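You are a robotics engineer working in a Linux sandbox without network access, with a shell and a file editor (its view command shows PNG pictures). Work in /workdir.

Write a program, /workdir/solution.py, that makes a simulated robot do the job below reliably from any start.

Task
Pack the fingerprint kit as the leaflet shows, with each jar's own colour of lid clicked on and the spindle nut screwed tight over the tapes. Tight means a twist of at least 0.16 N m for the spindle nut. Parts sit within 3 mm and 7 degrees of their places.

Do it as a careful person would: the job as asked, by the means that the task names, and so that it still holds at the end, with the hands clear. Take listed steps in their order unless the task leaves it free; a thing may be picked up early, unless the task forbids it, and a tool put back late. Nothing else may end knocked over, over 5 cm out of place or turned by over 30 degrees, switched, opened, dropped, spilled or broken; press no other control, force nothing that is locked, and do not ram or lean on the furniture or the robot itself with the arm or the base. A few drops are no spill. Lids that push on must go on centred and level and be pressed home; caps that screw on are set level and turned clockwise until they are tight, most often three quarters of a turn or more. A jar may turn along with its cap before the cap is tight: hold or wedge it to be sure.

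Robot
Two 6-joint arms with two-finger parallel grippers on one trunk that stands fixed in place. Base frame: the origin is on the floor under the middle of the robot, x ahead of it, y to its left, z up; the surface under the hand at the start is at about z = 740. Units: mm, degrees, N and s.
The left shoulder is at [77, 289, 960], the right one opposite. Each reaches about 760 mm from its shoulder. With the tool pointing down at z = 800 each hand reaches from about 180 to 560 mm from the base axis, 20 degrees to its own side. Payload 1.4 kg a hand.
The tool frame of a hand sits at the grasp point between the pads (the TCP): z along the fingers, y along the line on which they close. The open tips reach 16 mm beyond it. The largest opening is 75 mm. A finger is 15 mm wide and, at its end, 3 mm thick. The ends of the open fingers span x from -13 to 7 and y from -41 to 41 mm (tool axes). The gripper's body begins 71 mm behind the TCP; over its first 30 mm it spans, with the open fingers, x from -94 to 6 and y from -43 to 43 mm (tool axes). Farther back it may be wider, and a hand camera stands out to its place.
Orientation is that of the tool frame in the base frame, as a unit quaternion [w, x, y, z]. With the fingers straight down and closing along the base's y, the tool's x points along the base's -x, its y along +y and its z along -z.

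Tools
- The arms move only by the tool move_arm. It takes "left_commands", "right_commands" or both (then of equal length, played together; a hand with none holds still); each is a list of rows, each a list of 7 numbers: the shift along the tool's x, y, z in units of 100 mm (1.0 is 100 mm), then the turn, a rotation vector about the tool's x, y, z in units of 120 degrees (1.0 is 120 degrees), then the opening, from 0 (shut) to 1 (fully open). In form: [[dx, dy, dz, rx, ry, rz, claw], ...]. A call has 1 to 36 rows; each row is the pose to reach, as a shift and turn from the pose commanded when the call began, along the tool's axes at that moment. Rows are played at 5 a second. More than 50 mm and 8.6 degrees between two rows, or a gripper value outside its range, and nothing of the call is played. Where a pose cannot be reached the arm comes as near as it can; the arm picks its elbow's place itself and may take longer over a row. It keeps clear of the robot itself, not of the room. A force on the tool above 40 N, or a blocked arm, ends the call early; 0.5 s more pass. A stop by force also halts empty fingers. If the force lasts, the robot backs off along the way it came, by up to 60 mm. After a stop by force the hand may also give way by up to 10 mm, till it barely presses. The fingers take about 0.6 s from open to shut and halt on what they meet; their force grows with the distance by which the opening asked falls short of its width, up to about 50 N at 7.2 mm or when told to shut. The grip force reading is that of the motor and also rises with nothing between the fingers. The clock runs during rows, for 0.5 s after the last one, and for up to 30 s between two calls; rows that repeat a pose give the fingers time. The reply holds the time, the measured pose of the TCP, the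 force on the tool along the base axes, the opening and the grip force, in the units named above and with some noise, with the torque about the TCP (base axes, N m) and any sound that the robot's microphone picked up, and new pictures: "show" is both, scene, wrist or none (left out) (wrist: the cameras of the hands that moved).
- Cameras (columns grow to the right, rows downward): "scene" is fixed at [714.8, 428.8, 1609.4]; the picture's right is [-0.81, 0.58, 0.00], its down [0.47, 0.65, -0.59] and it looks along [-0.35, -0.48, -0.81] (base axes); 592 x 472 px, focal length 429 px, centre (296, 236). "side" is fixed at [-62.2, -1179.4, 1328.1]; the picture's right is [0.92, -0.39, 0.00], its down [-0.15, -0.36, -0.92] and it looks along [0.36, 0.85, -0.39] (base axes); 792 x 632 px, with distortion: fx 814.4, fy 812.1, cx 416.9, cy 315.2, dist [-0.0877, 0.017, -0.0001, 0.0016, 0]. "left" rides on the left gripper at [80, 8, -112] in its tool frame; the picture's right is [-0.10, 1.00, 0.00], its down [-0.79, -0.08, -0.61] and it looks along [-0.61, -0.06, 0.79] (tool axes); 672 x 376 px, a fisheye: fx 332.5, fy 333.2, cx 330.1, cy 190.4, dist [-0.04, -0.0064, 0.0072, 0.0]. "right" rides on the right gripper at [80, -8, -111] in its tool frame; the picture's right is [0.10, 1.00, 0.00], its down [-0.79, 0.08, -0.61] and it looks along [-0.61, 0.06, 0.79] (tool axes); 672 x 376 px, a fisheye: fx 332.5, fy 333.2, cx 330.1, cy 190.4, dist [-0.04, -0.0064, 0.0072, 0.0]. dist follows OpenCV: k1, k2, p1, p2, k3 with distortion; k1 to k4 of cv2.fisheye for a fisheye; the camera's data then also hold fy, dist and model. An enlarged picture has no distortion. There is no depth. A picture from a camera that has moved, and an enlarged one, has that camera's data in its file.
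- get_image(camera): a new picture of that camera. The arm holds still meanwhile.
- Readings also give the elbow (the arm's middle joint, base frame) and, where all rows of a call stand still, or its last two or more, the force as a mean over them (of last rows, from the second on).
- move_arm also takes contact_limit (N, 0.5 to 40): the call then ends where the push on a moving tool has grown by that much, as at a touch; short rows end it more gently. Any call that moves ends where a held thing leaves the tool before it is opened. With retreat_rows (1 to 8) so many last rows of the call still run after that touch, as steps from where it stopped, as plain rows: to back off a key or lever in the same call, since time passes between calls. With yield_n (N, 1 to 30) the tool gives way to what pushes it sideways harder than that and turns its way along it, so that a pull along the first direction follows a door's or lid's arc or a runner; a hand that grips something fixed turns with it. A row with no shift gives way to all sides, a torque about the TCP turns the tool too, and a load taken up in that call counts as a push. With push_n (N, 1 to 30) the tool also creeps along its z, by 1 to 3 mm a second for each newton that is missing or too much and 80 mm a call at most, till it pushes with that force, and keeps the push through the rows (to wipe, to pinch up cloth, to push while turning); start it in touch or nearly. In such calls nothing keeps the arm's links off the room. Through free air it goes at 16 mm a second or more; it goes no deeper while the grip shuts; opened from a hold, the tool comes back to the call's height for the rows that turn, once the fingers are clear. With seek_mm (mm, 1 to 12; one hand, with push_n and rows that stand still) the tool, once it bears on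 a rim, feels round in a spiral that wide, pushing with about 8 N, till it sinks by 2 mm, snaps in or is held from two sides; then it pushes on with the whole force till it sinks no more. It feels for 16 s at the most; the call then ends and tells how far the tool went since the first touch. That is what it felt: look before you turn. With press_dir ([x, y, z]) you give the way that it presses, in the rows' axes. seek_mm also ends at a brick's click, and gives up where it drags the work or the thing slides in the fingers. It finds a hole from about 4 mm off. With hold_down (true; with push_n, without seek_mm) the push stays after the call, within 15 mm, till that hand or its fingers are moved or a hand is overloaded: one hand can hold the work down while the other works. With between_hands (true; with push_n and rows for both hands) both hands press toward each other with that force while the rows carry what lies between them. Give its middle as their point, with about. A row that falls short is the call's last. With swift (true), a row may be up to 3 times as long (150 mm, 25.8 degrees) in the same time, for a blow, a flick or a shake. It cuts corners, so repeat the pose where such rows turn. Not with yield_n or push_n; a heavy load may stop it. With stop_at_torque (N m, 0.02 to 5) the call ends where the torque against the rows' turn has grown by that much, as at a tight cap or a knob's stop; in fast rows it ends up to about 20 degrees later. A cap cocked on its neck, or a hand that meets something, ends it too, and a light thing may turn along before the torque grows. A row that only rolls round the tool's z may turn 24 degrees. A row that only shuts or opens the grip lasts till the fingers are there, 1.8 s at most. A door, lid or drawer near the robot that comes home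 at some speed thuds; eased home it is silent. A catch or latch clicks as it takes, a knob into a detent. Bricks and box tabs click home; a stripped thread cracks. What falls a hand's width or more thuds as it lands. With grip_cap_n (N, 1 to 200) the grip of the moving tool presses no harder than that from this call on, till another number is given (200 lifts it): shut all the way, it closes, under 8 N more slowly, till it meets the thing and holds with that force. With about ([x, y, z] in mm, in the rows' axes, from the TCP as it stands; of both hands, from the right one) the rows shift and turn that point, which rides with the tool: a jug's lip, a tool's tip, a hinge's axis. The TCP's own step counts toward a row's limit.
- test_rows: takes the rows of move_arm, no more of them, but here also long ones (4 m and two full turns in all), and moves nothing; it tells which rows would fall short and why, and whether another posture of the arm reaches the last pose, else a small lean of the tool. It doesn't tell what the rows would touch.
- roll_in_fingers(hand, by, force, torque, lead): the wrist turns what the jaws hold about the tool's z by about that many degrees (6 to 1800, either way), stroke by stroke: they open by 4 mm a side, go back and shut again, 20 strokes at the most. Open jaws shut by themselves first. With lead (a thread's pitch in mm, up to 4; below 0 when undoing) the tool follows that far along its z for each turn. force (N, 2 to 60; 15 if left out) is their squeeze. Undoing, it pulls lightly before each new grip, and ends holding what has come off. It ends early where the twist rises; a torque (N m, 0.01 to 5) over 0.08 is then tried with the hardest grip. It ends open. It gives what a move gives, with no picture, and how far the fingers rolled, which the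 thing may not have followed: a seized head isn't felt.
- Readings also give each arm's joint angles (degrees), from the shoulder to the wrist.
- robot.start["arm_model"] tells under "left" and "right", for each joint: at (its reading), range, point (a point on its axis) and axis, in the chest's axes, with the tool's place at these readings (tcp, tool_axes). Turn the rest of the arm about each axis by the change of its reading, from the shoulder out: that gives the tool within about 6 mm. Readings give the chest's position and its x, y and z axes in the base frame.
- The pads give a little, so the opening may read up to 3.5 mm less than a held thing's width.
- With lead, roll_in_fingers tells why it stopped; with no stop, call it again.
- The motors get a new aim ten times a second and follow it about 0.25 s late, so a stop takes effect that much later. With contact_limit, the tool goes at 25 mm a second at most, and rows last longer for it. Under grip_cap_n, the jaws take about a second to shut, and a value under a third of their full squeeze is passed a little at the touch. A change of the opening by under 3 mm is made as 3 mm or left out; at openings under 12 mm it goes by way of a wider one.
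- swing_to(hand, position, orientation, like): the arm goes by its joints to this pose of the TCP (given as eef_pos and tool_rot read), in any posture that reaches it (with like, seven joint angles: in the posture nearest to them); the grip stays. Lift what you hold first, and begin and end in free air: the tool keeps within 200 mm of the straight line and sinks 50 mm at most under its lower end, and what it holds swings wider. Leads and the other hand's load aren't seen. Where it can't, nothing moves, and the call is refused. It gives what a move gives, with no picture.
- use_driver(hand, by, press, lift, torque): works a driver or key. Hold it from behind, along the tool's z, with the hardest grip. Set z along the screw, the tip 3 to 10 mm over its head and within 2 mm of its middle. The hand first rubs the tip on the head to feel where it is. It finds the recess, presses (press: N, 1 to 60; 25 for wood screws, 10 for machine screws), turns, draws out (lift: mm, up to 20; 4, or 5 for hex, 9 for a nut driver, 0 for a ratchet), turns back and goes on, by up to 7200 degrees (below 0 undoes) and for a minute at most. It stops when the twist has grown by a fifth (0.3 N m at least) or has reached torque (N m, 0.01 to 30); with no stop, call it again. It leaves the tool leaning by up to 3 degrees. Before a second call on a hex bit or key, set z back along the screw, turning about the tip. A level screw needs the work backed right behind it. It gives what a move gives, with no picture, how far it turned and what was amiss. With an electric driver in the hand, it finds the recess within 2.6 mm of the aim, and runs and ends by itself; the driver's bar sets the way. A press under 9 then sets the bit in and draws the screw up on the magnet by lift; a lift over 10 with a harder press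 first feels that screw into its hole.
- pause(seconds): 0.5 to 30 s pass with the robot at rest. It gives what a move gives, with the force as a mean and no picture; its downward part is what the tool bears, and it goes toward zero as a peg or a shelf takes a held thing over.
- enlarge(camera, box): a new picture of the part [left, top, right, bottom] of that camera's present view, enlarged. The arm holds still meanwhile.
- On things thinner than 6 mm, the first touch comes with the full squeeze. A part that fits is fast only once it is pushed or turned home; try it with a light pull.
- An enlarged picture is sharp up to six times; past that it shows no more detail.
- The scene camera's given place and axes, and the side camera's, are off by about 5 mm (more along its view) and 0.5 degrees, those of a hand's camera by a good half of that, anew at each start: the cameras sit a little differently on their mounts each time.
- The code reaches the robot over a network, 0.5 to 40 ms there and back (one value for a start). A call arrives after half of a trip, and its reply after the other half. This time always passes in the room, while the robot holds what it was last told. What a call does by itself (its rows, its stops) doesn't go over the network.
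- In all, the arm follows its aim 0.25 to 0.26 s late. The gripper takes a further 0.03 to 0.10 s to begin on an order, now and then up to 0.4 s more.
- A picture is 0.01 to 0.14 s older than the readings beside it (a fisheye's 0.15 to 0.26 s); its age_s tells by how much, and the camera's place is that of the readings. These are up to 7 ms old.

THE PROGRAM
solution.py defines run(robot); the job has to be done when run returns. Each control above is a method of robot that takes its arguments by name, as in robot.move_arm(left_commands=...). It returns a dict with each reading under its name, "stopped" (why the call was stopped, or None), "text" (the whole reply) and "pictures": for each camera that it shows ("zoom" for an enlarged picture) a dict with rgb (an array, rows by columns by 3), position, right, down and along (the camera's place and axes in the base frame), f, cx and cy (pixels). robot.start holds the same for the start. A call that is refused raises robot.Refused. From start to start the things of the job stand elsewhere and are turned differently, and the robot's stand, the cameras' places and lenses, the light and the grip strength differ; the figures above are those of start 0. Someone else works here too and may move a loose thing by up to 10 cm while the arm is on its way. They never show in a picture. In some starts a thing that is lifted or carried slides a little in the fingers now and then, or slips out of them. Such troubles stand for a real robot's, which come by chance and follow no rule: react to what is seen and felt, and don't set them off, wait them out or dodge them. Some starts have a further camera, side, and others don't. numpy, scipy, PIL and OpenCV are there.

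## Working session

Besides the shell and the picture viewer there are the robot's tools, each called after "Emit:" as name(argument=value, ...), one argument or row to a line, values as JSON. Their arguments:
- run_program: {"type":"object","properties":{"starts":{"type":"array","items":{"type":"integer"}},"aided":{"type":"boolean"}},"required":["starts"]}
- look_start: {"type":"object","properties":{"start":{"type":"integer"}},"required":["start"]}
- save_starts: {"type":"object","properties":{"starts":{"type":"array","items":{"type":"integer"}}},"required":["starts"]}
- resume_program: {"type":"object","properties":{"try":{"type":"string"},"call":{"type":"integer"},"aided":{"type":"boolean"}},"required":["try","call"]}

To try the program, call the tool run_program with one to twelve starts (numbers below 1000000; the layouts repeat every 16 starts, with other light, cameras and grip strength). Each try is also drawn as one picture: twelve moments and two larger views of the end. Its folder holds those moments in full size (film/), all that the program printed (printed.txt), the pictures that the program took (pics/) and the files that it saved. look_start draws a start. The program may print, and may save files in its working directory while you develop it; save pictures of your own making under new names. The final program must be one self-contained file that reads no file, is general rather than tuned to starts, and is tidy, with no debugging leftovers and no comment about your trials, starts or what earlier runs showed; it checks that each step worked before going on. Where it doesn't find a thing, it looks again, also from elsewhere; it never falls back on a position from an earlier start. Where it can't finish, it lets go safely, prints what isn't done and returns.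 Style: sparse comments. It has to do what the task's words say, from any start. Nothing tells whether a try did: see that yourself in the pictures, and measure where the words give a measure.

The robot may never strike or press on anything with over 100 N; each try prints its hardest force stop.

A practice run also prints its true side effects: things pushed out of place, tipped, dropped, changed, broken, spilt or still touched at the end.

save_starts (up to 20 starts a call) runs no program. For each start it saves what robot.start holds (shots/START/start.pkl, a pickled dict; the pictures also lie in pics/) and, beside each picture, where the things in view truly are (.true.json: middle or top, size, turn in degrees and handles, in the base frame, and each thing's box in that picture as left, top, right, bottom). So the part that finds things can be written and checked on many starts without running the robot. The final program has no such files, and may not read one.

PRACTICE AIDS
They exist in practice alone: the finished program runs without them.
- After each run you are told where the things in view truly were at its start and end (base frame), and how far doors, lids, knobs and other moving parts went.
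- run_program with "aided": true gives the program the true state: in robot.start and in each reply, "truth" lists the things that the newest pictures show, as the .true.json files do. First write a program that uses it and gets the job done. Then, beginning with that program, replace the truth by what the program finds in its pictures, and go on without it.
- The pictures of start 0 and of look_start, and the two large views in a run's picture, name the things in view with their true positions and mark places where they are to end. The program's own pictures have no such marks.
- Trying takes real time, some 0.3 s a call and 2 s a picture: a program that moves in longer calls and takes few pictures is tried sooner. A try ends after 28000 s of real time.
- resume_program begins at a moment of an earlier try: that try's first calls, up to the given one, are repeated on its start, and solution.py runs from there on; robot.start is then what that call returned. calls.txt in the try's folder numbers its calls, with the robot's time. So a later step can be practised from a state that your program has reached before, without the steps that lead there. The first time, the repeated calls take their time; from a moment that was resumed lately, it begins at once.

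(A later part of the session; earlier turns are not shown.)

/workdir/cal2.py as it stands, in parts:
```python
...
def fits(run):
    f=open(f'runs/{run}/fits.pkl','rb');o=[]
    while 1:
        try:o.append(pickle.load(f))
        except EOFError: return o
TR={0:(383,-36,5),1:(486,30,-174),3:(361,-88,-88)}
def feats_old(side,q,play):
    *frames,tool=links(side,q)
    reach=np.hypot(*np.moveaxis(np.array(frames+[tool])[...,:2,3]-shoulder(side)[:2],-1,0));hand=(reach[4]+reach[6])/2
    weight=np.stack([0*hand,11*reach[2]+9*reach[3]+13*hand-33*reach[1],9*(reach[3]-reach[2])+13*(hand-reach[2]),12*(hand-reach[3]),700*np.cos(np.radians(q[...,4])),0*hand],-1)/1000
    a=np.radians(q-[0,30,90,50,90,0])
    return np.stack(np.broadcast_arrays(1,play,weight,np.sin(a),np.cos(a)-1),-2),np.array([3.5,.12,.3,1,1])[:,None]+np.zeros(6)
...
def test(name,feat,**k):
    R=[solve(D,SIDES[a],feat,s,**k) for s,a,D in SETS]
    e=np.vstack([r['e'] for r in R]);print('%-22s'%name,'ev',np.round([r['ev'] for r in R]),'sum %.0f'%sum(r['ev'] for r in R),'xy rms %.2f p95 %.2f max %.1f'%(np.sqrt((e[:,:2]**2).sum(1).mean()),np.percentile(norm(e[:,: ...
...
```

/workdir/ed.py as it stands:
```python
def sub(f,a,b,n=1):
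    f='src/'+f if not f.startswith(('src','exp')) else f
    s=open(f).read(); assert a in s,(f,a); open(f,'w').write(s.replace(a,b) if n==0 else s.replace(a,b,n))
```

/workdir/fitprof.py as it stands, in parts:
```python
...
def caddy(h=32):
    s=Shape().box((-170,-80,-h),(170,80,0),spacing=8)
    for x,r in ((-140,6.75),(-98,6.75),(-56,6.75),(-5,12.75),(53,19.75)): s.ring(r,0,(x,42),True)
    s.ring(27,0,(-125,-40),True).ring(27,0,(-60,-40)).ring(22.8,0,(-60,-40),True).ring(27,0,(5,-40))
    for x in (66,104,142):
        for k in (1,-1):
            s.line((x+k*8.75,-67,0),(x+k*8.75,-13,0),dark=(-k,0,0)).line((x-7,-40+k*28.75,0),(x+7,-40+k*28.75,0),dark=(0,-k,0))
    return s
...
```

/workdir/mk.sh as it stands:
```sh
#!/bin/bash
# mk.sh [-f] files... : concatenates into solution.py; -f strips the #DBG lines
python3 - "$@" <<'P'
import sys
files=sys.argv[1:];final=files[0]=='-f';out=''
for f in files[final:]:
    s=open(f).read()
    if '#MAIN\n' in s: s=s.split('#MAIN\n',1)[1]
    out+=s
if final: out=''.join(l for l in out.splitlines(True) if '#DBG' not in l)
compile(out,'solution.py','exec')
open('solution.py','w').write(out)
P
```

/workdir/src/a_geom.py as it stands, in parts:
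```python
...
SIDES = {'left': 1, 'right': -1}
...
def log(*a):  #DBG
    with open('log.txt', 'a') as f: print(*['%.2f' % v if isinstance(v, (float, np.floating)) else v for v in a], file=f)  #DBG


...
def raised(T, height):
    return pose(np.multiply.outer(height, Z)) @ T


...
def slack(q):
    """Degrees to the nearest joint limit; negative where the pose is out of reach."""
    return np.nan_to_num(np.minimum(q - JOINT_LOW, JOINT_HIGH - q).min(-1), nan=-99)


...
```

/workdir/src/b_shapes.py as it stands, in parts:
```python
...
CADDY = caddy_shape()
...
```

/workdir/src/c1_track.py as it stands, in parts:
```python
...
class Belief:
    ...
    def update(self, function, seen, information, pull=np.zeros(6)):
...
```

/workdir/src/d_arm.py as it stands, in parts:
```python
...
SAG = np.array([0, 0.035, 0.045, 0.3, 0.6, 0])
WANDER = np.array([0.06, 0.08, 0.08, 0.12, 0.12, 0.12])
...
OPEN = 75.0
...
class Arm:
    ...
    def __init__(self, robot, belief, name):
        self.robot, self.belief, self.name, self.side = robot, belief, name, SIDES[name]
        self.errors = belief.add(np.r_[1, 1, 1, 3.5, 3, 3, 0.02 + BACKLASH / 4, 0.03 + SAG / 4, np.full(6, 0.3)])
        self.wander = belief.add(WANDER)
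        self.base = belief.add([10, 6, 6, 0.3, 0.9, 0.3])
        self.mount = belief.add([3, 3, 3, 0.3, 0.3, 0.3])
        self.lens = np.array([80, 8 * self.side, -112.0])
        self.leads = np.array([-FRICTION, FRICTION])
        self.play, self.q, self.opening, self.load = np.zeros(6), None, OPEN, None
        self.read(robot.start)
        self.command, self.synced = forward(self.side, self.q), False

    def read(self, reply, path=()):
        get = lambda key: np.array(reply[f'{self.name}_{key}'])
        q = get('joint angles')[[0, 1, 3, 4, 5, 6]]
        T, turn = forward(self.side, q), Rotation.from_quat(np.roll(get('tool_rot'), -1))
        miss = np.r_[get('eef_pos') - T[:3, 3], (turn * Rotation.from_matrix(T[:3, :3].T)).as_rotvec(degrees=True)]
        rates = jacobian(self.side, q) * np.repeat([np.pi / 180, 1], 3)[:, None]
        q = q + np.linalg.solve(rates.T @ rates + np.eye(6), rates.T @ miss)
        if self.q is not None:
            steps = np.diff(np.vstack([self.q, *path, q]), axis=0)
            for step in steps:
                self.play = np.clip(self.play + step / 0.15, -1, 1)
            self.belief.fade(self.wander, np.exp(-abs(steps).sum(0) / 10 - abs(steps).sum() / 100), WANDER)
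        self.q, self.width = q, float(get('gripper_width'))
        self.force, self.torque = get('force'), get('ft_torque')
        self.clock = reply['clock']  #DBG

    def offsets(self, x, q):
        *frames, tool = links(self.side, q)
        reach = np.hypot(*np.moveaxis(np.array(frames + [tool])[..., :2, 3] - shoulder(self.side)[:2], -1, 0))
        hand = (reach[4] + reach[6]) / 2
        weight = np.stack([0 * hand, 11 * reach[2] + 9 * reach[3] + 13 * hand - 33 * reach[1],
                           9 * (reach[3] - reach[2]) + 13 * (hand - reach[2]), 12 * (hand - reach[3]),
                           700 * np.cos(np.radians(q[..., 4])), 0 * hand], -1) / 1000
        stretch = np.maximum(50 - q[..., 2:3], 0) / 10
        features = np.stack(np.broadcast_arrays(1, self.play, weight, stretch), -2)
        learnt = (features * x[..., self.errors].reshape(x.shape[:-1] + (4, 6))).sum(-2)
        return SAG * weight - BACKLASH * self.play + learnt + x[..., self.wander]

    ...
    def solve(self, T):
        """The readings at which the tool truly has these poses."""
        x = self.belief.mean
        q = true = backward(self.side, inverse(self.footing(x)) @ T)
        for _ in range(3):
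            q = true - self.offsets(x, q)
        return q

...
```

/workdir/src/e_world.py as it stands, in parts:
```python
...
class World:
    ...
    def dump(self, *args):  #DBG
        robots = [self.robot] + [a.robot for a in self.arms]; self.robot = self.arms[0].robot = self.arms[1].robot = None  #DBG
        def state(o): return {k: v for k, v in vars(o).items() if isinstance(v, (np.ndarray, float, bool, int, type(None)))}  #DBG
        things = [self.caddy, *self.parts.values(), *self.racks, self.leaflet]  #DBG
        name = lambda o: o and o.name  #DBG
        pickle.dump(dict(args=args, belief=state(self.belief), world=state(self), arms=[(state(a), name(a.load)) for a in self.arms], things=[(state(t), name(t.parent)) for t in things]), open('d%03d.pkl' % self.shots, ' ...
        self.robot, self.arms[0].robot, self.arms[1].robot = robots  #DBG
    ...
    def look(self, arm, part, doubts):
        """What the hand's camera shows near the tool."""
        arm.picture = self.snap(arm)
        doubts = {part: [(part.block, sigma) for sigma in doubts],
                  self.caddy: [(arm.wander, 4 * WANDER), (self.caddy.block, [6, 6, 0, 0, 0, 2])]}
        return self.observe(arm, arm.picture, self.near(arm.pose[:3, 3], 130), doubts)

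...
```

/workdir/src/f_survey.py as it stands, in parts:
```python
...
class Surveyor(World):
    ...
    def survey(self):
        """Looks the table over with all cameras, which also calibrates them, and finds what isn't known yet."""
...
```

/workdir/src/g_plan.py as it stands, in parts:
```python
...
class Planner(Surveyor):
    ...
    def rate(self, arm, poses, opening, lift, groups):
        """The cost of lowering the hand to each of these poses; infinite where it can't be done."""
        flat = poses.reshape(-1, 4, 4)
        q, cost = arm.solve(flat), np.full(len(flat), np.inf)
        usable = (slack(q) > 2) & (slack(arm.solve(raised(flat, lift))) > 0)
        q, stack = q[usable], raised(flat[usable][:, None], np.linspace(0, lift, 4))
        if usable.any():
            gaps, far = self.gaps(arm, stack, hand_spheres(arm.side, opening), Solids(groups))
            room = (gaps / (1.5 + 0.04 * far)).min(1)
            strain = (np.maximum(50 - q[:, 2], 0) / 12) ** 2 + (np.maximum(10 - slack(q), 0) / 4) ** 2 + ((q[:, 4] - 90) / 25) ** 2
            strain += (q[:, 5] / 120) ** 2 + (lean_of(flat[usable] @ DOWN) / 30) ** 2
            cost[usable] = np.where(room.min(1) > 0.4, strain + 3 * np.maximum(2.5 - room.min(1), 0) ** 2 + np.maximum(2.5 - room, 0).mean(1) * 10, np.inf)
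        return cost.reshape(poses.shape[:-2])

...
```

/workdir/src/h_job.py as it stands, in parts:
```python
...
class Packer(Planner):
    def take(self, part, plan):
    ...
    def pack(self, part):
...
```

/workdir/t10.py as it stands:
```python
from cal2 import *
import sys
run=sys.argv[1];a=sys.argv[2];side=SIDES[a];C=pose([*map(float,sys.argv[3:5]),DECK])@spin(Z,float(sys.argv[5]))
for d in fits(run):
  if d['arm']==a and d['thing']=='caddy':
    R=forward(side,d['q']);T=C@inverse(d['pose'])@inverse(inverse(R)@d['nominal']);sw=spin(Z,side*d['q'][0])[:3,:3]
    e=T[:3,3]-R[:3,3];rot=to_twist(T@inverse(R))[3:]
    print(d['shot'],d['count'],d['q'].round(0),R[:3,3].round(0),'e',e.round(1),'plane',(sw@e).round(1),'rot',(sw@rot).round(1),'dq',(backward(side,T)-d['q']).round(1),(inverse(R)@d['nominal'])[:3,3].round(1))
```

```bash
cd /workdir && for s in 2 18 34; do for a in right left; do echo $s $a; python3 t10.py 023_start$s $a 481 -86 -87 | sed -n '8,$p' | cut -c1-185 | sed 's/\] e \[.*\] plane/] plane/; s/\[ *[78][0-9]\.[0-9] .*$//' ; done; done | awk 'NR<135'; grep -n "shot\|caddy" runs/023_start50/log.txt | grep -B3 -A3 "caddy NO share 0.[0-4]" | tail -20
```

```text
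2 right
23 544 [-37.   9.  97.  69.  90. -30.] [ 284. -494.  968.] plane [-10.1  13.8  -1.7] rot [-0.1  5.7 -3. ] dq [ 2.2  3.4 -3.   5.3  0.1  5.1] 
46 444 [ 14.  41.  72.  67.  90. -18.] [ 450. -215.  879.] plane [-6.1 -4.6  2.4] rot [-1.3  5.9 -2.8] dq [-0.4  5.2 -8.2  8.9  1.2  2.4] 
47 470 [ 14.  43.  69.  69.  90. -18.] [ 458. -215.  879.] plane [-5.8 -3.   2.5] rot [-1.2  5.7 -2.7] dq [-0.2  5.3 -8.6  9.   1.1  2.5] 
48 476 [ 14.  45.  65.  70.  90. -18.] [ 465. -213.  879.] plane [-7.5 -2.8  2.8] rot [-1.5  6.  -2.5] dq [-0.1  5.4 -8.8  9.5  1.3  2.5] 
49 478 [ 14.  47.  61.  72.  90. -18.] [ 474. -211.  880.] plane [-9.3 -2.3  2.8] rot [-1.3  6.3 -2.8] dq [-0.1  5.7 -9.4 10.   1.1  2.7] 
50 473 [ 14.  50.  57.  74.  90. -18.] [ 481. -209.  880.] plane [-10.3  -2.4   2. ] rot [-1.4  6.6 -2.6] dq [ -0.1   6.2 -10.3  10.7   1.2   2.6] 
51 446 [ 14.  52.  51.  76.  90. -18.] [ 489. -207.  881.] plane [-11.4  -0.3   1.3] rot [-1.1  7.  -2.6] dq [  0.1   7.4 -12.5  12.1   1.    2.7] 
52 435 [ 14.  53.  50.  77.  90. -18.] [ 492. -206.  881.] plane [-12.2   0.1   0.9] rot [-1.3  7.1 -2.4] dq [  0.2   7.8 -13.1  12.5   1.1   2.7] 
53 423 [ 14.  55.  46.  79.  90. -18.] [ 496. -206.  880.] plane [-13.2   0.7   0.2] rot [-1.1  7.4 -2.5] dq [  0.2   8.9 -15.2  13.7   0.9   2.7] 
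54 415 [ 14.  57.  43.  80.  90. -18.] [ 501. -205.  881.] plane [-14.1   1.3   0.2] rot [-1.2  7.7 -2.3] dq [  0.3  11.2 -19.8  16.4   1.    2.7] 
55 403 [ 14.  59.  39.  81.  90. -18.] [ 509. -203.  880.] plane [-14.9   3.1  -0.4] rot [-1.2  7.8 -2.2] dq [0.5 nan nan nan 1.  2.8] 
56 378 [ 14.  61.  35.  81.  90. -18.] [ 522. -199.  878.] plane [-16.8   4.1  -1.9] rot [-1.2  8.1 -2. ] dq [0.7 nan nan nan 1.1 2.7] 
57 505 [ 30.  40.  68.  72.  90. -18.] [ 414. -114.  901.] plane [ -6.5 -11.    2.2] rot [-1.7  5.3 -3. ] dq [-1.1  4.6 -7.2  7.9  1.7  1.9] [  80.    -8.7 -112. ]
58 483 [ 29.  43.  64.  73.  90. -18.] [ 422. -110.  900.] plane [ -8.2 -11.    2.6] rot [-1.7  5.6 -3. ] dq [-1.1  4.8 -7.6  8.4  1.7  2. ] 
59 481 [ 29.  44.  61.  74.  90. -18.] [ 428. -109.  900.] plane [-8.8 -9.4  2.3] rot [-1.6  5.8 -2.9] dq [-0.9  5.  -8.1  8.8  1.6  2.1] 
60 465 [ 29.  47.  56.  77.  90. -18.] [ 435. -105.  901.] plane [-10.2  -8.7   2.3] rot [-1.5  6.  -2.8] dq [-0.8  5.4 -8.7  9.4  1.5  2. ] 
61 457 [ 29.  50.  52.  79.  90. -18.] [ 443. -102.  900.] plane [-11.4  -6.4   2. ] rot [-1.3  6.2 -2.8] dq [-0.6  5.8 -9.6 10.   1.2  2.3] 
62 463 [ 29.  51.  50.  79.  90. -18.] [445. -99. 900.] plane [-12.5  -6.5   1.5] rot [-1.4  6.3 -2.7] dq [-0.6  5.7 -9.4 10.   1.3  2.1] 
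63 457 [ 29.  53.  46.  81.  90. -18.] [450. -98. 901.] plane [-13.4  -4.2   1.6] rot [-1.3  6.5 -2.6] dq [ -0.3   6.4 -10.8  10.9   1.1   2.4] 
64 456 [ 29.  54.  44.  81.  90. -18.] [456. -94. 899.] plane [-14.2  -3.8   1. ] rot [-1.3  6.5 -2.6] dq [ -0.3   6.7 -11.4  11.3   1.2   2.3] 
65 461 [ 29.  56.  40.  81.  90. -18.] [467. -89. 899.] plane [-15.6  -1.3  -0.3] rot [-1.1  6.6 -2.5] dq [ -0.    7.4 -12.8  12.1   1.1   2.5] [  80.    -8.5 -112
2 left
37 338 [ 36.  43.  67.  71.  90. -18.] [399.  74. 890.] plane [-1.7  9.9 -1.1] rot [0.5 2.9 0.9] dq [-1.1  3.1 -4.5  4.3  0.5 -0.2] 
38 331 [ 36.  45.  63.  73.  90. -18.] [405.  69. 890.] plane [-1.7 10.1 -1.1] rot [0.6 2.9 0.9] dq [-1.1  3.3 -5.   4.6  0.6 -0.2] 
39 344 [ 36.  47.  59.  74.  90. -18.] [412.  65. 890.] plane [-1.8  9.3 -1.2] rot [0.5 3.  0.9] dq [-1.   3.5 -5.4  4.8  0.6 -0.1] 
40 336 [ 36.  50.  54.  76.  90. -18.] [418.  60. 890.] plane [-1.7  9.8 -1.1] rot [0.6 2.9 0.9] dq [-1.   3.8 -6.1  5.2  0.7 -0.1] 
41 338 [ 35.  53.  49.  79.  90. -18.] [426.  57. 890.] plane [-2.   8.5 -1.1] rot [0.6 3.  0.9] dq [-0.9  4.2 -7.   5.7  0.6 -0. ] 
42 344 [ 35.  54.  46.  80.  90. -18.] [428.  54. 890.] plane [-2.3  8.8 -1. ] rot [0.7 3.  0.8] dq [-0.9  4.6 -7.7  6.1  0.7 -0.1] 
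43 340 [ 35.  55.  44.  81.  90. -18.] [432.  53. 891.] plane [-2.6  8.5 -1.1] rot [0.6 3.  0.9] dq [-0.9  4.9 -8.4  6.5  0.6  0. ] 
44 339 [ 36.  58.  39.  83.  90. -18.] [435.  49. 890.] plane [-3.   9.2 -1.3] rot [0.7 3.1 0.8] dq [ -0.9   5.9 -10.4   7.6   0.7  -0.1] 
45 350 [ 35.  60.  34.  83.  90. -18.] [447.  43. 889.] plane [-4.   7.6 -1.7] rot [0.5 3.2 0.9] dq [ -0.8   7.9 -14.5   9.8   0.5   0.1] 
18 right
23 510 [-39.   9.  97.  69.  90. -31.] [ 278. -502.  969.] plane [-8.1 12.8 -1.9] rot [ 0.5  5.6 -2.8] dq [ 1.7  3.7 -3.4  5.2 -0.4  4.5] 
46 432 [ 14.  41.  72.  67.  90. -18.] [ 451. -214.  881.] plane [-4.9 -7.8  2.3] rot [-0.8  5.7 -2.8] dq [-1.   5.3 -8.5  8.8  0.8  1.9] 
47 446 [ 14.  43.  69.  69.  90. -18.] [ 458. -214.  880.] plane [-4.9 -6.2  2.6] rot [-0.7  5.6 -2.7] dq [-0.8  5.5 -8.9  9.1  0.6  1.9] 
48 473 [ 14.  45.  65.  70.  90. -18.] [ 465. -212.  880.] plane [-6.2 -5.6  2.5] rot [-0.9  5.8 -2.6] dq [-0.6  5.6 -9.3  9.5  0.9  2. ] 
49 481 [ 14.  47.  61.  72.  90. -18.] [ 474. -211.  880.] plane [-7.6 -5.   2.3] rot [-0.8  6.1 -2.8] dq [-0.6  5.9 -9.8 10.   0.7  2.2] 
50 443 [ 14.  50.  57.  74.  90. -18.] [ 481. -208.  880.] plane [-8.9 -4.3  1.8] rot [-0.9  6.5 -2.5] dq [ -0.5   6.6 -11.1  10.9   0.8   2.1] 
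51 489 [ 14.  52.  52.  76.  90. -18.] [ 488. -207.  880.] plane [-11.1  -2.4   1.7] rot [-0.8  6.2 -2.6] dq [ -0.3   6.  -10.1  10.3   0.7   2.3] 
52 441 [ 14.  54.  48.  78.  90. -18.] [ 493. -206.  880.] plane [-11.6  -2.2   0.9] rot [-0.9  6.7 -2.4] dq [ -0.2   7.5 -12.9  12.1   0.7   2.2] 
53 480 [ 14.  55.  46.  79.  90. -18.] [ 497. -205.  881.] plane [-13.5  -0.8   0.8] rot [-0.8  6.4 -2.4] dq [ -0.1   6.1 -10.4  10.6   0.6   2.4] 
54 481 [ 14.  57.  42.  81.  90. -18.] [ 501. -204.  881.] plane [-14.6  -0.4   0.5] rot [-0.9  6.5 -2.2] dq [  0.    6.7 -11.4  11.2   0.8   2.3] 
55 442 [ 14.  58.  40.  81.  90. -18.] [ 506. -203.  880.] plane [-15.    0.9  -0.1] rot [-0.7  6.8 -2.3] dq [  0.1   8.5 -14.9  13.2   0.6   2.4] 
56 382 [ 14.  61.  35.  81.  90. -18.] [ 521. -200.  878.] plane [-15.1   2.   -2.3] rot [-0.7  7.6 -1.9] dq [0.3 nan nan nan 0.7 2.2] 
57 507 [ 29.  40.  68.  72.  90. -18.] [ 414. -115.  900.] plane [ -5.9 -14.1   1.3] rot [-1.4  5.3 -2.9] dq [-1.6  4.8 -7.2  7.7  1.4  1.4] 
58 475 [ 29.  42.  65.  73.  90. -18.] [ 421. -112.  900.] plane [ -6.6 -13.9   2. ] rot [-1.1  5.4 -3. ] dq [-1.7  5.  -7.9  8.3  1.1  1.4] 
59 464 [ 29.  45.  60.  75.  90. -18.] [ 428. -108.  901.] plane [ -8.  -12.9   2.3] rot [-1.1  5.7 -2.9] dq [-1.5  5.3 -8.6  9.   1.1  1.4] 
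60 447 [ 29.  47.  57.  76.  90. -18.] [ 435. -105.  900.] plane [ -9.2 -11.4   2.2] rot [-0.9  5.9 -2.8] dq [-1.4  5.6 -9.2  9.5  0.9  1.4] 
61 451 [ 29.  50.  52.  79.  90. -18.] [ 442. -101.  900.] plane [-10.5  -9.5   2.2] rot [-0.9  6.2 -2.7] dq [ -1.1   6.2 -10.4  10.4   0.8   1.6] 
62 445 [ 29.  51.  49.  80.  90. -18.] [446. -99. 901.] plane [-11.4  -7.7   1.7] rot [-0.7  6.3 -2.5] dq [ -0.9   6.4 -10.9  10.7   0.7   1.6] 
63 449 [ 29.  53.  46.  81.  90. -18.] [450. -97. 901.] plane [-12.2  -7.    1.7] rot [-0.9  6.4 -2.5] dq [ -0.8   7.  -12.1  11.5   0.8   1.8] 
64 429 [ 29.  54.  44.  81.  90. -18.] [456. -94. 899.] plane [-13.9  -5.6   1.3] rot [-0.7  6.7 -2.4] dq [ -0.7   7.4 -12.9  12.2   0.6   1.8] 
65 428 [ 29.  56.  40.  81.  90. -18.] [467. -88. 896.] plane [-14.5  -4.   -0.7] rot [-0.7  6.7 -2.4] dq [ -0.4   8.6 -15.2  13.3   0.7   1.9] 
18 left
36 320 [ 36.  40.  71.  69.  90. -18.] [393.  78. 889.] plane [-5.1  6.8  3.4] rot [0.6 2.9 1.2] dq [-0.8  1.9 -3.4  4.4  0.6  0.5] 
37 329 [ 36.  43.  67.  71.  90. -18.] [399.  74. 890.] plane [-4.3  6.8  4.3] rot [0.5 2.6 1.3] dq [-0.8  1.9 -3.6  4.4  0.5  0.5] 
38 331 [ 36.  45.  63.  73.  90. -18.] [405.  69. 890.] plane [-4.3  7.   4.3] rot [0.7 2.6 1.2] dq [-0.7  2.  -4.   4.6  0.7  0.5] 
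39 324 [ 36.  47.  59.  75.  90. -18.] [412.  65. 890.] plane [-4.5  6.4  4.4] rot [0.6 2.6 1.2] dq [-0.7  2.2 -4.3  4.8  0.6  0.6] 
40 326 [ 36.  50.  54.  77.  90. -18.] [418.  60. 890.] plane [-4.4  7.1  4.2] rot [0.7 2.6 1.2] dq [-0.7  2.4 -4.8  5.   0.7  0.5] 
41 316 [ 35.  52.  49.  79.  90. -18.] [425.  57. 890.] plane [-4.6  5.9  4.2] rot [0.7 2.6 1.2] dq [-0.6  2.7 -5.4  5.3  0.7  0.6] 
42 315 [ 35.  54.  46.  80.  90. -18.] [428.  54. 890.] plane [-5.   7.2  4.2] rot [0.7 2.7 1.3] dq [-0.7  2.9 -5.8  5.6  0.7  0.6] 
43 317 [ 35.  55.  44.  81.  90. -18.] [433.  52. 890.] plane [-5.5  6.7  4.2] rot [0.6 2.7 1.3] dq [-0.7  3.  -6.   5.7  0.6  0.6] 
44 323 [ 35.  57.  40.  83.  90. -18.] [435.  49. 890.] plane [-5.8  7.2  4.1] rot [0.7 2.7 1.3] dq [-0.7  3.4 -6.8  6.2  0.7  0.6] 
45 334 [ 35.  59.  36.  83.  90. -18.] [443.  45. 890.] plane [-6.6  6.6  3.6] rot [0.5 2.8 1.4] dq [-0.7  3.7 -7.6  6.6  0.5  0.7] 
34 right
23 623 [-38.   9.  97.  69.  90. -31.] [ 278. -501.  969.] plane [-9.5 14.6 -4.5] rot [ 0.   5.4 -3.1] dq [ 2.3  3.3 -2.3  4.4  0.1  5.4] 
46 444 [ 14.  41.  72.  67.  90. -18.] [ 451. -213.  879.] plane [-5.2 -6.1 -0.8] rot [-1.3  5.8 -3.1] dq [-0.6  5.5 -8.   8.3  1.3  2.5] 
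47 456 [ 14.  43.  68.  69.  90. -18.] [ 459. -213.  880.] plane [-5.9 -4.5  0.2] rot [-1.3  5.7 -3.1] dq [-0.4  5.3 -8.1  8.4  1.2  2.7] 
48 477 [ 14.  45.  64.  71.  90. -18.] [ 466. -211.  881.] plane [-6.8 -4.3 -0.4] rot [-1.4  5.9 -2.9] dq [-0.3  5.6 -8.6  8.8  1.3  2.6] 
49 495 [ 14.  47.  61.  72.  90. -18.] [ 474. -210.  881.] plane [-8.1 -2.8 -0.4] rot [-1.3  6.1 -2.9] dq [-0.2  5.8 -9.   9.3  1.2  2.8] 
50 469 [ 14.  50.  57.  74.  90. -18.] [ 481. -208.  880.] plane [-9.3 -2.7 -1.1] rot [-1.4  6.4 -2.8] dq [ -0.1   6.4 -10.1  10.1   1.3   2.7] 
51 447 [ 14.  52.  52.  76.  90. -18.] [ 489. -207.  880.] plane [-10.3  -0.6  -1.8] rot [-1.2  6.8 -2.7] dq [  0.    7.6 -12.2  11.5   1.    2.8] 
52 442 [ 14.  54.  49.  77.  90. -18.] [ 493. -206.  879.] plane [-11.3  -0.3  -1.8] rot [-1.3  7.1 -2.6] dq [  0.1   8.1 -13.2  12.2   1.1   2.8] 
53 426 [ 14.  56.  46.  79.  90. -18.] [ 497. -205.  880.] plane [-12.2   0.8  -2.5] rot [-1.1  7.4 -2.6] dq [  0.2   9.5 -15.9  13.7   0.9   2.8] 
54 426 [ 14.  57.  42.  80.  90. -18.] [ 501. -204.  881.] plane [-13.    1.5  -3. ] rot [-1.2  7.6 -2.4] dq [  0.3  11.8 -20.4  16.2   1.    2.8] 
55 406 [ 14.  59.  39.  81.  90. -18.] [ 509. -204.  879.] plane [-13.9   3.4  -4.3] rot [-1.1  7.8 -2.3] dq [0.5 nan nan nan 0.9 2.9] 
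56 377 [ 14.  62.  34.  81.  90. -18.] [ 523. -200.  878.] plane [-14.9   3.7  -6.1] rot [-1.1  8.  -2.2] dq [0.6 nan nan nan 1.1 2.8] 
57 512 [ 30.  40.  68.  71.  90. -18.] [ 414. -114.  899.] plane [ -5.6 -13.1  -0.9] rot [-1.8  5.3 -3.4] dq [-1.4  4.9 -6.9  7.3  1.8  2.1] 
58 488 [ 29.  43.  64.  73.  90. -18.] [ 421. -111.  900.] plane [ -6.3 -11.8  -0.8] rot [-1.7  5.4 -3.2] dq [-1.2  5.1 -7.4  7.7  1.6  2.1] 
59 482 [ 29.  45.  61.  75.  90. -18.] [ 428. -108.  900.] plane [ -7.8 -10.5  -0.9] rot [-1.5  5.6 -3.1] dq [-1.1  5.2 -7.7  8.1  1.4  2.1] [  81.    -8.3 -112.5]
60 491 [ 29.  47.  57.  76.  90. -18.] [ 435. -104.  899.] plane [-9.1 -9.8 -0.9] rot [-1.5  5.8 -3. ] dq [-1.   5.4 -8.2  8.6  1.4  2.1] [  81.    -8.3 -112.5]
61 480 [ 29.  50.  51.  79.  90. -18.] [ 443. -101.  901.] plane [-10.6  -6.9  -0.9] rot [-1.2  6.1 -2.9] dq [-0.7  5.9 -9.3  9.4  1.1  2.2] 
62 467 [ 29.  51.  49.  80.  90. -18.] [446. -99. 900.] plane [-11.2  -7.   -1.2] rot [-1.4  6.2 -2.8] dq [-0.6  6.2 -9.8  9.8  1.3  2.2] 
63 454 [ 29.  53.  45.  81.  90. -18.] [452. -96. 901.] plane [-12.6  -4.6  -1.5] rot [-1.2  6.3 -2.8] dq [ -0.4   6.5 -10.5  10.3   1.1   2.4] [  81.    -8.3 -112
64 470 [ 29.  55.  43.  81.  90. -18.] [459. -92. 899.] plane [-13.8  -3.5  -2.5] rot [-1.4  6.5 -2.6] dq [ -0.2   6.8 -10.9  10.7   1.3   2.5] [  81.    -8.5 -112
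65 454 [ 29.  56.  39.  81.  90. -19.] [469. -88. 899.] plane [-14.7  -1.8  -3.7] rot [-1.1  6.5 -2.6] dq [ -0.1   7.5 -12.4  11.4   1.1   2.5] 
34 left
36 323 [ 36.  40.  70.  69.  90. -18.] [393.  77. 890.] plane [-7.1  6.   5. ] rot [0.3 3.1 1. ] dq [-0.8  1.5 -3.2  4.7  0.4  0.2] 
37 330 [ 36.  43.  67.  71.  90. -18.] [399.  74. 889.] plane [-6.1  5.5  5.4] rot [0.3 2.8 1. ] dq [-0.7  1.6 -3.4  4.6  0.3  0.4] 
38 334 [ 36.  45.  63.  73.  90. -18.] [405.  70. 889.] plane [-6.2  5.7  5.3] rot [0.4 2.9 1. ] dq [-0.7  1.7 -3.6  4.8  0.4  0.3] 
39 344 [ 36.  47.  59.  74.  90. -18.] [411.  66. 890.] plane [-6.5  5.5  5.1] rot [0.4 2.9 1. ] dq [-0.6  1.8 -3.9  4.9  0.4  0.4] 
40 339 [ 36.  49.  55.  76.  90. -18.] [418.  60. 890.] plane [-6.6  5.9  5. ] rot [0.4 2.9 1. ] dq [-0.7  2.  -4.2  5.1  0.4  0.4] 
41 339 [ 36.  52.  49.  78.  90. -18.] [425.  57. 890.] plane [-6.6  5.4  5.1] rot [0.4 2.9 1. ] dq [-0.6  2.3 -4.9  5.4  0.4  0.4] 
42 338 [ 35.  54.  47.  80.  90. -18.] [428.  54. 890.] plane [-7.2  5.5  5.3] rot [0.5 3.  1. ] dq [-0.6  2.4 -5.1  5.6  0.5  0.4] 
43 328 [ 36.  56.  43.  81.  90. -18.] [431.  52. 890.] plane [-7.1  5.8  5.1] rot [0.3 2.9 1.1] dq [-0.7  2.7 -5.6  5.8  0.3  0.5] 
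44 329 [ 35.  58.  39.  83.  90. -18.] [435.  50. 891.] plane [-7.5  5.7  5. ] rot [0.5 3.  1. ] dq [-0.6  3.1 -6.4  6.3  0.5  0.4] 
45 346 [ 36.  60.  36.  83.  90. -18.] [443.  44. 889.] plane [-8.4  5.7  4.6] rot [0.3 3.  1.2] dq [-0.7  3.3 -6.9  6.6  0.3  0.5] 
369:      right caddy NO share 0.13 n 66 shown 0.75 sur 1.63 [ 0.48 -1.7  -1.18 -0.3  -0.1  -0.02]
370:      right caddy NO share 0.14 n 73 shown 0.75 sur 1.86 [ 3.04  0.91 -2.65  0.04 -0.67  0.49]
371:      right caddy NO share 0.48 n 246 shown 0.75 sur 6.34 [ 40.94 -19.95   2.22  -4.41  -2.76   0.73]
372:   shot 61 t 159.40
374:      right caddy NO share 0.11 n 58 shown 0.76 sur 0.96 [-0.76 -0.06 -0.36 -0.02  0.1   0.01]
375:      right caddy NO share 0.16 n 85 shown 0.76 sur 4.08 [ -4.54 -13.19  -3.87  -2.06   0.3    0.79]
376:      right caddy NO share 0.48 n 243 shown 0.76 sur 6.35 [ 42.25 -17.82   2.55  -4.29  -2.82   0.57]
377:   shot 62 t 161.30
379:      right caddy NO share 0.10 n 54 shown 0.76 sur 1.74 [-0.94  0.14  1.53  0.1   0.24 -0.18]
380:      right caddy NO share 0.16 n 86 shown 0.76 sur 3.59 [ -5.22 -10.94  -5.18  -1.79   0.31   0.8 ]
381:      right caddy NO share 0.48 n 241 shown 0.76 sur 6.40 [ 42.19 -16.09   2.77  -4.15  -2.62   0.69]
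382:   shot 63 t 163.30
384:      right caddy NO share 0.12 n 62 shown 0.76 sur 1.83 [-2.04  1.75  3.3   0.46  0.31  0.14]
385:      right caddy NO share 0.17 n 88 shown 0.76 sur 3.07 [ -2.36 -11.65  -1.69  -1.74   0.02   0.66]
386:      right caddy NO share 0.47 n 229 shown 0.76 sur 6.51 [ 43.24 -15.06   2.8   -4.05  -2.53   0.45]
387:   shot 64 t 165.20
389:      right caddy NO share 0.16 n 78 shown 0.75 sur 3.63 [ -2.42 -10.    -2.95  -1.41  -0.14   0.45]
390:      right caddy NO share 0.26 n 131 shown 0.75 sur 3.97 [  1.35 -13.78   4.21  -1.73  -0.4    0.39]
391:      right caddy NO share 0.50 n 225 shown 0.75 sur 6.57 [ 43.82 -13.52   3.25  -4.02  -2.27   0.59]
392:   shot 65 t 167.10
```

```bash
cd /workdir
python3 - <<'P'
from ed import sub
sub('d_arm.py',"0.03 + SAG / 4, np.full(6, 0.3)])","0.03 + SAG / 4, np.tile([0.35, 0.2, 0.4, 0.4, 0.2, 0.2], 2)])")
sub('d_arm.py',"""        stretch = np.maximum(50 - q[..., 2:3], 0) / 10
        features = np.stack(np.broadcast_arrays(1, self.play, weight, stretch), -2)
        learnt = (features * x[..., self.errors].reshape(x.shape[:-1] + (4, 6))).sum(-2)
""","""        stretches = [np.maximum(onset - q[..., 2:3], 0) / 16 for onset in (68, 50)]
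        features = np.stack(np.broadcast_arrays(1, self.play, weight, *stretches), -2)
        learnt = (features * x[..., self.errors].reshape(x.shape[:-1] + (5, 6))).sum(-2)
""")
sub('g_plan.py',"""        q, cost = arm.solve(flat), np.full(len(flat), np.inf)
        usable = (slack(q) > 2) & (slack(arm.solve(raised(flat, lift))) > 0)
        q, stack = q[usable], raised(flat[usable][:, None], np.linspace(0, lift, 4))
""","""        q, above, cost = arm.solve(flat), arm.solve(raised(flat, lift)), np.full(len(flat), np.inf)
        usable = (slack(q) > 2) & (slack(above) > 0)
        q, elbow, stack = q[usable], np.minimum(q, above)[usable, 2], raised(flat[usable][:, None], np.linspace(0, lift, 4))
""")
sub('g_plan.py',"(np.maximum(50 - q[:, 2], 0) / 12) ** 2","(np.maximum(64 - elbow, 0) / 12) ** 2")
P
cat > t9.py <<'P'
from cal2 import *
import cal2
TR.update({2:(481,-86,-87),18:(481,-86,-87),34:(481,-86,-87)})
cal2.SETS+= [(s,a,[d for d in fits(f'023_start{s}') if d['arm']==a and d['thing']=='caddy' and d['count']>150]) for s in (2,18) for a in SIDES]
B=[10,6,6,.3,.9,.3]
def mk(ons,sg):
    def f(side,q,play):
        F,sig=feats_old(side,q,play)
        return np.concatenate([F[:,:3]]+[(np.maximum(o-q[:,2],0)/16)[:,None,None]+0*F[:,:1] for o in ons],1),np.array([np.zeros(6)+s for s in [[1,1,1,3.5,3,3],.1,[.05,.05,.05,.3,.6,.05]]+[sg]*len(ons)],float)
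    return f
test('50',mk([50],.5),base=B)
test('68',mk([68],.4),base=B)
R=test('68,50',mk([68,50],[.35,.2,.4,.4,.2,.2]),base=B)
for r,(s,a,D) in zip(R,cal2.SETS): print(s,a,'base',r['x'][r['n']:r['n']+6],r['x'][18:r['n']])
P
python3 t9.py
```

```text
50                     ev [250. 288. 295. 251. 239. 236. 131. 623. 132. 683.] sum 3128 xy rms 1.66 p95 3.47 max 14.5 dq [0.1  0.16 0.27 0.19 0.11 0.11]
68                     ev [267. 320. 333. 255. 247. 247. 138. 372. 139. 357.] sum 2675 xy rms 1.14 p95 1.94 max 8.9 dq [0.08 0.14 0.21 0.17 0.1  0.1 ]
68,50                  ev [263. 282. 304. 259. 249. 244. 138. 375. 138. 363.] sum 2615 xy rms 1.12 p95 1.92 max 9.3 dq [0.08 0.15 0.21 0.17 0.1  0.1 ]
0 left base [-4.83  0.9   1.7   0.1  -0.43 -0.02] [ 0.02  0.03  0.05  0.04 -0.01 -0.06 -0.05  0.01  0.1   0.16  0.01  0.02]
0 right base [17.02 -1.55 -5.47  0.07 -1.22 -0.  ] [ 0.07 -0.1   0.59 -0.29 -0.03  0.05  0.66 -0.01  0.56  0.58 -0.18  0.13]
1 left base [12.59 -1.86 -4.08 -0.12 -0.83 -0.02] [ 0.02 -0.04  0.28 -0.21 -0.01  0.06  0.03 -0.23  0.5   0.56 -0.01  0.19]
1 right base [ 0.03  4.55 -1.84  0.11 -0.93  0.03] [ 0.   -0.03  0.23 -0.17 -0.    0.02 -0.02 -0.08  0.16 -0.02  0.05 -0.01]
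3 left base [-2.58  3.91 -0.3   0.06 -0.76  0.05] [ 0.01  0.04  0.04 -0.04  0.01  0.02  0.06 -0.07 -0.08  0.04 -0.04 -0.01]
3 right base [-0.75 -3.52 -2.29 -0.23 -1.28 -0.06] [ 0.04 -0.    0.16  0.04 -0.03  0.04  0.    0.    0.    0.    0.    0.  ]
2 left base [11.09 -0.48 -5.98 -0.09 -0.77  0.  ] [ 0.04 -0.02  0.03  0.01  0.05  0.01 -0.06 -0.06  0.14  0.16 -0.05  0.03]
2 right base [21.95  2.03 -1.49  0.22 -0.95  0.01] [ 0.43 -0.45  1.34  0.22 -0.2   0.12  0.18  0.01  0.35 -0.1   0.11 -0.04]
18 left base [11.29 -0.   -4.56 -0.11 -1.   -0.01] [-0.05 -0.1   0.13 -0.02  0.02 -0.04 -0.11 -0.06  0.2   0.12 -0.08  0.02]
18 right base [21.5   1.38 -0.45  0.1  -0.93 -0.01] [ 0.52 -0.62  1.52  0.12 -0.19  0.15  0.04  0.01  0.54 -0.32  0.05 -0.04]
```

```bash
cd /workdir && python3 - <<'P'
from ed import sub
sub('d_arm.py',"np.tile([0.35, 0.2, 0.4, 0.4, 0.2, 0.2], 2)","np.tile([0.35, 0.35, 0.8, 0.4, 0.2, 0.2], 2)")
sub('d_arm.py',"        self.play, self.q, self.opening, self.load = np.zeros(6), None, OPEN, None\n","        self.play, self.q, self.opening, self.load, self.heard = np.zeros(6), None, OPEN, None, ''\n")
sub('d_arm.py',"        self.force, self.torque = get('force'), get('ft_torque')\n","        self.force, self.torque = get('force'), get('ft_torque')\n        self.heard += str(reply.get('heard') or '')\n")
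sub('e_world.py',"""        doubts = {part: [(part.block, sigma) for sigma in doubts],
                  self.caddy: [(arm.wander, 4 * WANDER), (self.caddy.block, [6, 6, 0, 0, 0, 2])]}
""","""        doubts = {part: [(part.block, sigma) for sigma in doubts], self.caddy: [(arm.wander, 4 * WANDER)]}
""")
P
cat > exp_nut.py <<'P'
from h_job import *
#MAIN
class P2(Packer):
    def screw(self, arm, part): self.dump(arm.name);raise RuntimeError('at nut')
def run(robot):
    w=P2(robot);w.survey()
    for name in ('lower tape','upper tape'):
        part=w.parts[name];log('=====',part.name);w.dump();w.pack(part)
    part=w.parts['spindle nut'];log('=====',part.name);w.dump()
    plan=w.plan(part);w.take(part,plan);w.dump(plan.arm.name,plan.grasp)
P
./mk.sh src/[a-h]*.py exp_nut.py
```

```text
(no output)
```

Emit:
run_program(
  starts=[3,2],
)

```text
start 3: the program ran to its end; ended at 178 s after 90 calls; force stops 0; side effects: fk nut is still touched; picture: runs/024_start3/film.png
truly, at the start (base frame, mm): kit caddy middle [361.0, -88.0, 788.0], turned -88.0 degrees; powder jar middle [317.0, 145.0, 763.0], turned 95.0 degrees; powder jar middle [225.0, 144.0, 763.0], turned 168.0 degrees; powder jar middle [329.0, 274.0, 763.0], turned 127.0 degrees; powder brush middle [460.0, 253.0, 813.0], turned -92.0 degrees; powder brush middle [457.0, 149.0, 813.0], turned -92.0 degrees; magnetic wand middle [458.0, 201.0, 797.0], turned -92.0 degrees; card pack middle [348.0, -355.0, 781.0], turned -96.0 degrees; card pack middle [343.0, -403.0, 781.0], turned -96.0 degrees; ink box middle [353.0, -307.0, 781.0], turned -96.0 degrees; ultraviolet torch middle [470.0, -303.0, 783.0], turned -88.0 degrees; brass loupe middle [196.0, -23.0, 762.0],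 turned 154.0 degrees; lifting tape roll middle [522.0, -390.0, 752.0], turned -91.0 degrees; lifting tape roll middle [312.0, -502.0, 752.0], turned -42.0 degrees; jar lid middle [533.0, 164.0, 747.0], turned 110.0 degrees; jar lid middle [471.0, 365.0, 747.0], turned 15.0 degrees
truly, at the end (base frame, mm): kit caddy middle [361.0, -88.0, 788.0], turned -88.0 degrees; powder jar middle [317.0, 145.0, 763.0], turned 95.0 degrees; powder jar middle [225.0, 144.0, 763.0], turned 168.0 degrees; powder jar middle [329.0, 274.0, 763.0], turned 127.0 degrees; powder brush middle [460.0, 253.0, 813.0], turned -92.0 degrees; powder brush middle [457.0, 149.0, 813.0], turned -92.0 degrees; magnetic wand middle [458.0, 201.0, 797.0], turned -92.0 degrees; card pack middle [348.0, -355.0, 781.0], turned -96.0 degrees; card pack middle [343.0, -403.0, 781.0], turned -96.0 degrees; ink box middle [353.0, -307.0, 781.0], turned -96.0 degrees; ultraviolet torch middle [470.0, -303.0, 783.0], turned -88.0 degrees; brass loupe middle [196.0, -23.0, 762.0], turned 154.0 degrees; lifting tape roll middle [406.0, -211.0, 810.0], turned 32.0 degrees; lifting tape roll middle [406.0, -211.0, 786.0], turned 21.0 degrees; jar lid middle [533.0, 164.0, 747.0], turned 110.0 degrees; jar lid middle [471.0, 365.0, 747.0], turned 15.0 degrees

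start 2: the program ran to its end; ended at 183 s after 92 calls; force stops 0; side effects: fk nut is still touched; picture: runs/024_start2/film.png
truly, at the start (base frame, mm): kit caddy middle [481.0, -86.0, 788.0], turned -87.0 degrees; powder jar middle [310.0, -34.0, 763.0], turned -91.0 degrees; powder jar middle [380.0, 157.0, 763.0], turned 69.0 degrees; powder jar middle [332.0, 50.0, 763.0], turned -22.0 degrees; powder brush middle [573.0, 254.0, 813.0], turned -109.0 degrees; powder brush middle [538.0, 156.0, 813.0], turned -109.0 degrees; magnetic wand middle [556.0, 205.0, 797.0], turned -109.0 degrees; card pack middle [551.0, -418.0, 781.0], turned -88.0 degrees; card pack middle [553.0, -466.0, 781.0], turned -88.0 degrees; ink box middle [550.0, -370.0, 781.0], turned -88.0 degrees; ultraviolet torch middle [547.0, -546.0, 783.0], turned -129.0 degrees; brass loupe middle [322.0, -279.0, 762.0], turned -85.0 degrees; lifting tape roll middle [661.0, -351.0, 752.0], turned 177.0 degrees; lifting tape roll middle [452.0, -401.0, 752.0], turned 12.0 degrees; jar lid middle [629.0, 52.0, 747.0], turned -69.0 degrees; jar lid middle [295.0, 241.0, 747.0], turned -149.0 degrees
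truly, at the end (base frame, mm): kit caddy middle [481.0, -86.0, 788.0], turned -87.0 degrees; powder jar middle [310.0, -34.0, 763.0], turned -91.0 degrees; powder jar middle [380.0, 157.0, 763.0], turned 69.0 degrees; powder jar middle [332.0, 50.0, 763.0], turned -22.0 degrees; powder brush middle [573.0, 254.0, 813.0], turned -109.0 degrees; powder brush middle [538.0, 156.0, 813.0], turned -109.0 degrees; magnetic wand middle [556.0, 205.0, 797.0], turned -109.0 degrees; card pack middle [551.0, -418.0, 781.0], turned -88.0 degrees; card pack middle [553.0, -466.0, 781.0], turned -88.0 degrees; ink box middle [550.0, -370.0, 781.0], turned -88.0 degrees; ultraviolet torch middle [547.0, -546.0, 783.0], turned -129.0 degrees; brass loupe middle [322.0, -279.0, 762.0], turned -85.0 degrees; lifting tape roll middle [529.0, -208.0, 786.0], turned -160.0 degrees; lifting tape roll middle [528.0, -208.0, 810.0], turned 124.0 degrees; jar lid middle [629.0, 52.0, 747.0], turned -69.0 degrees; jar lid middle [295.0, 241.0, 747.0], turned -149.0 degrees
```

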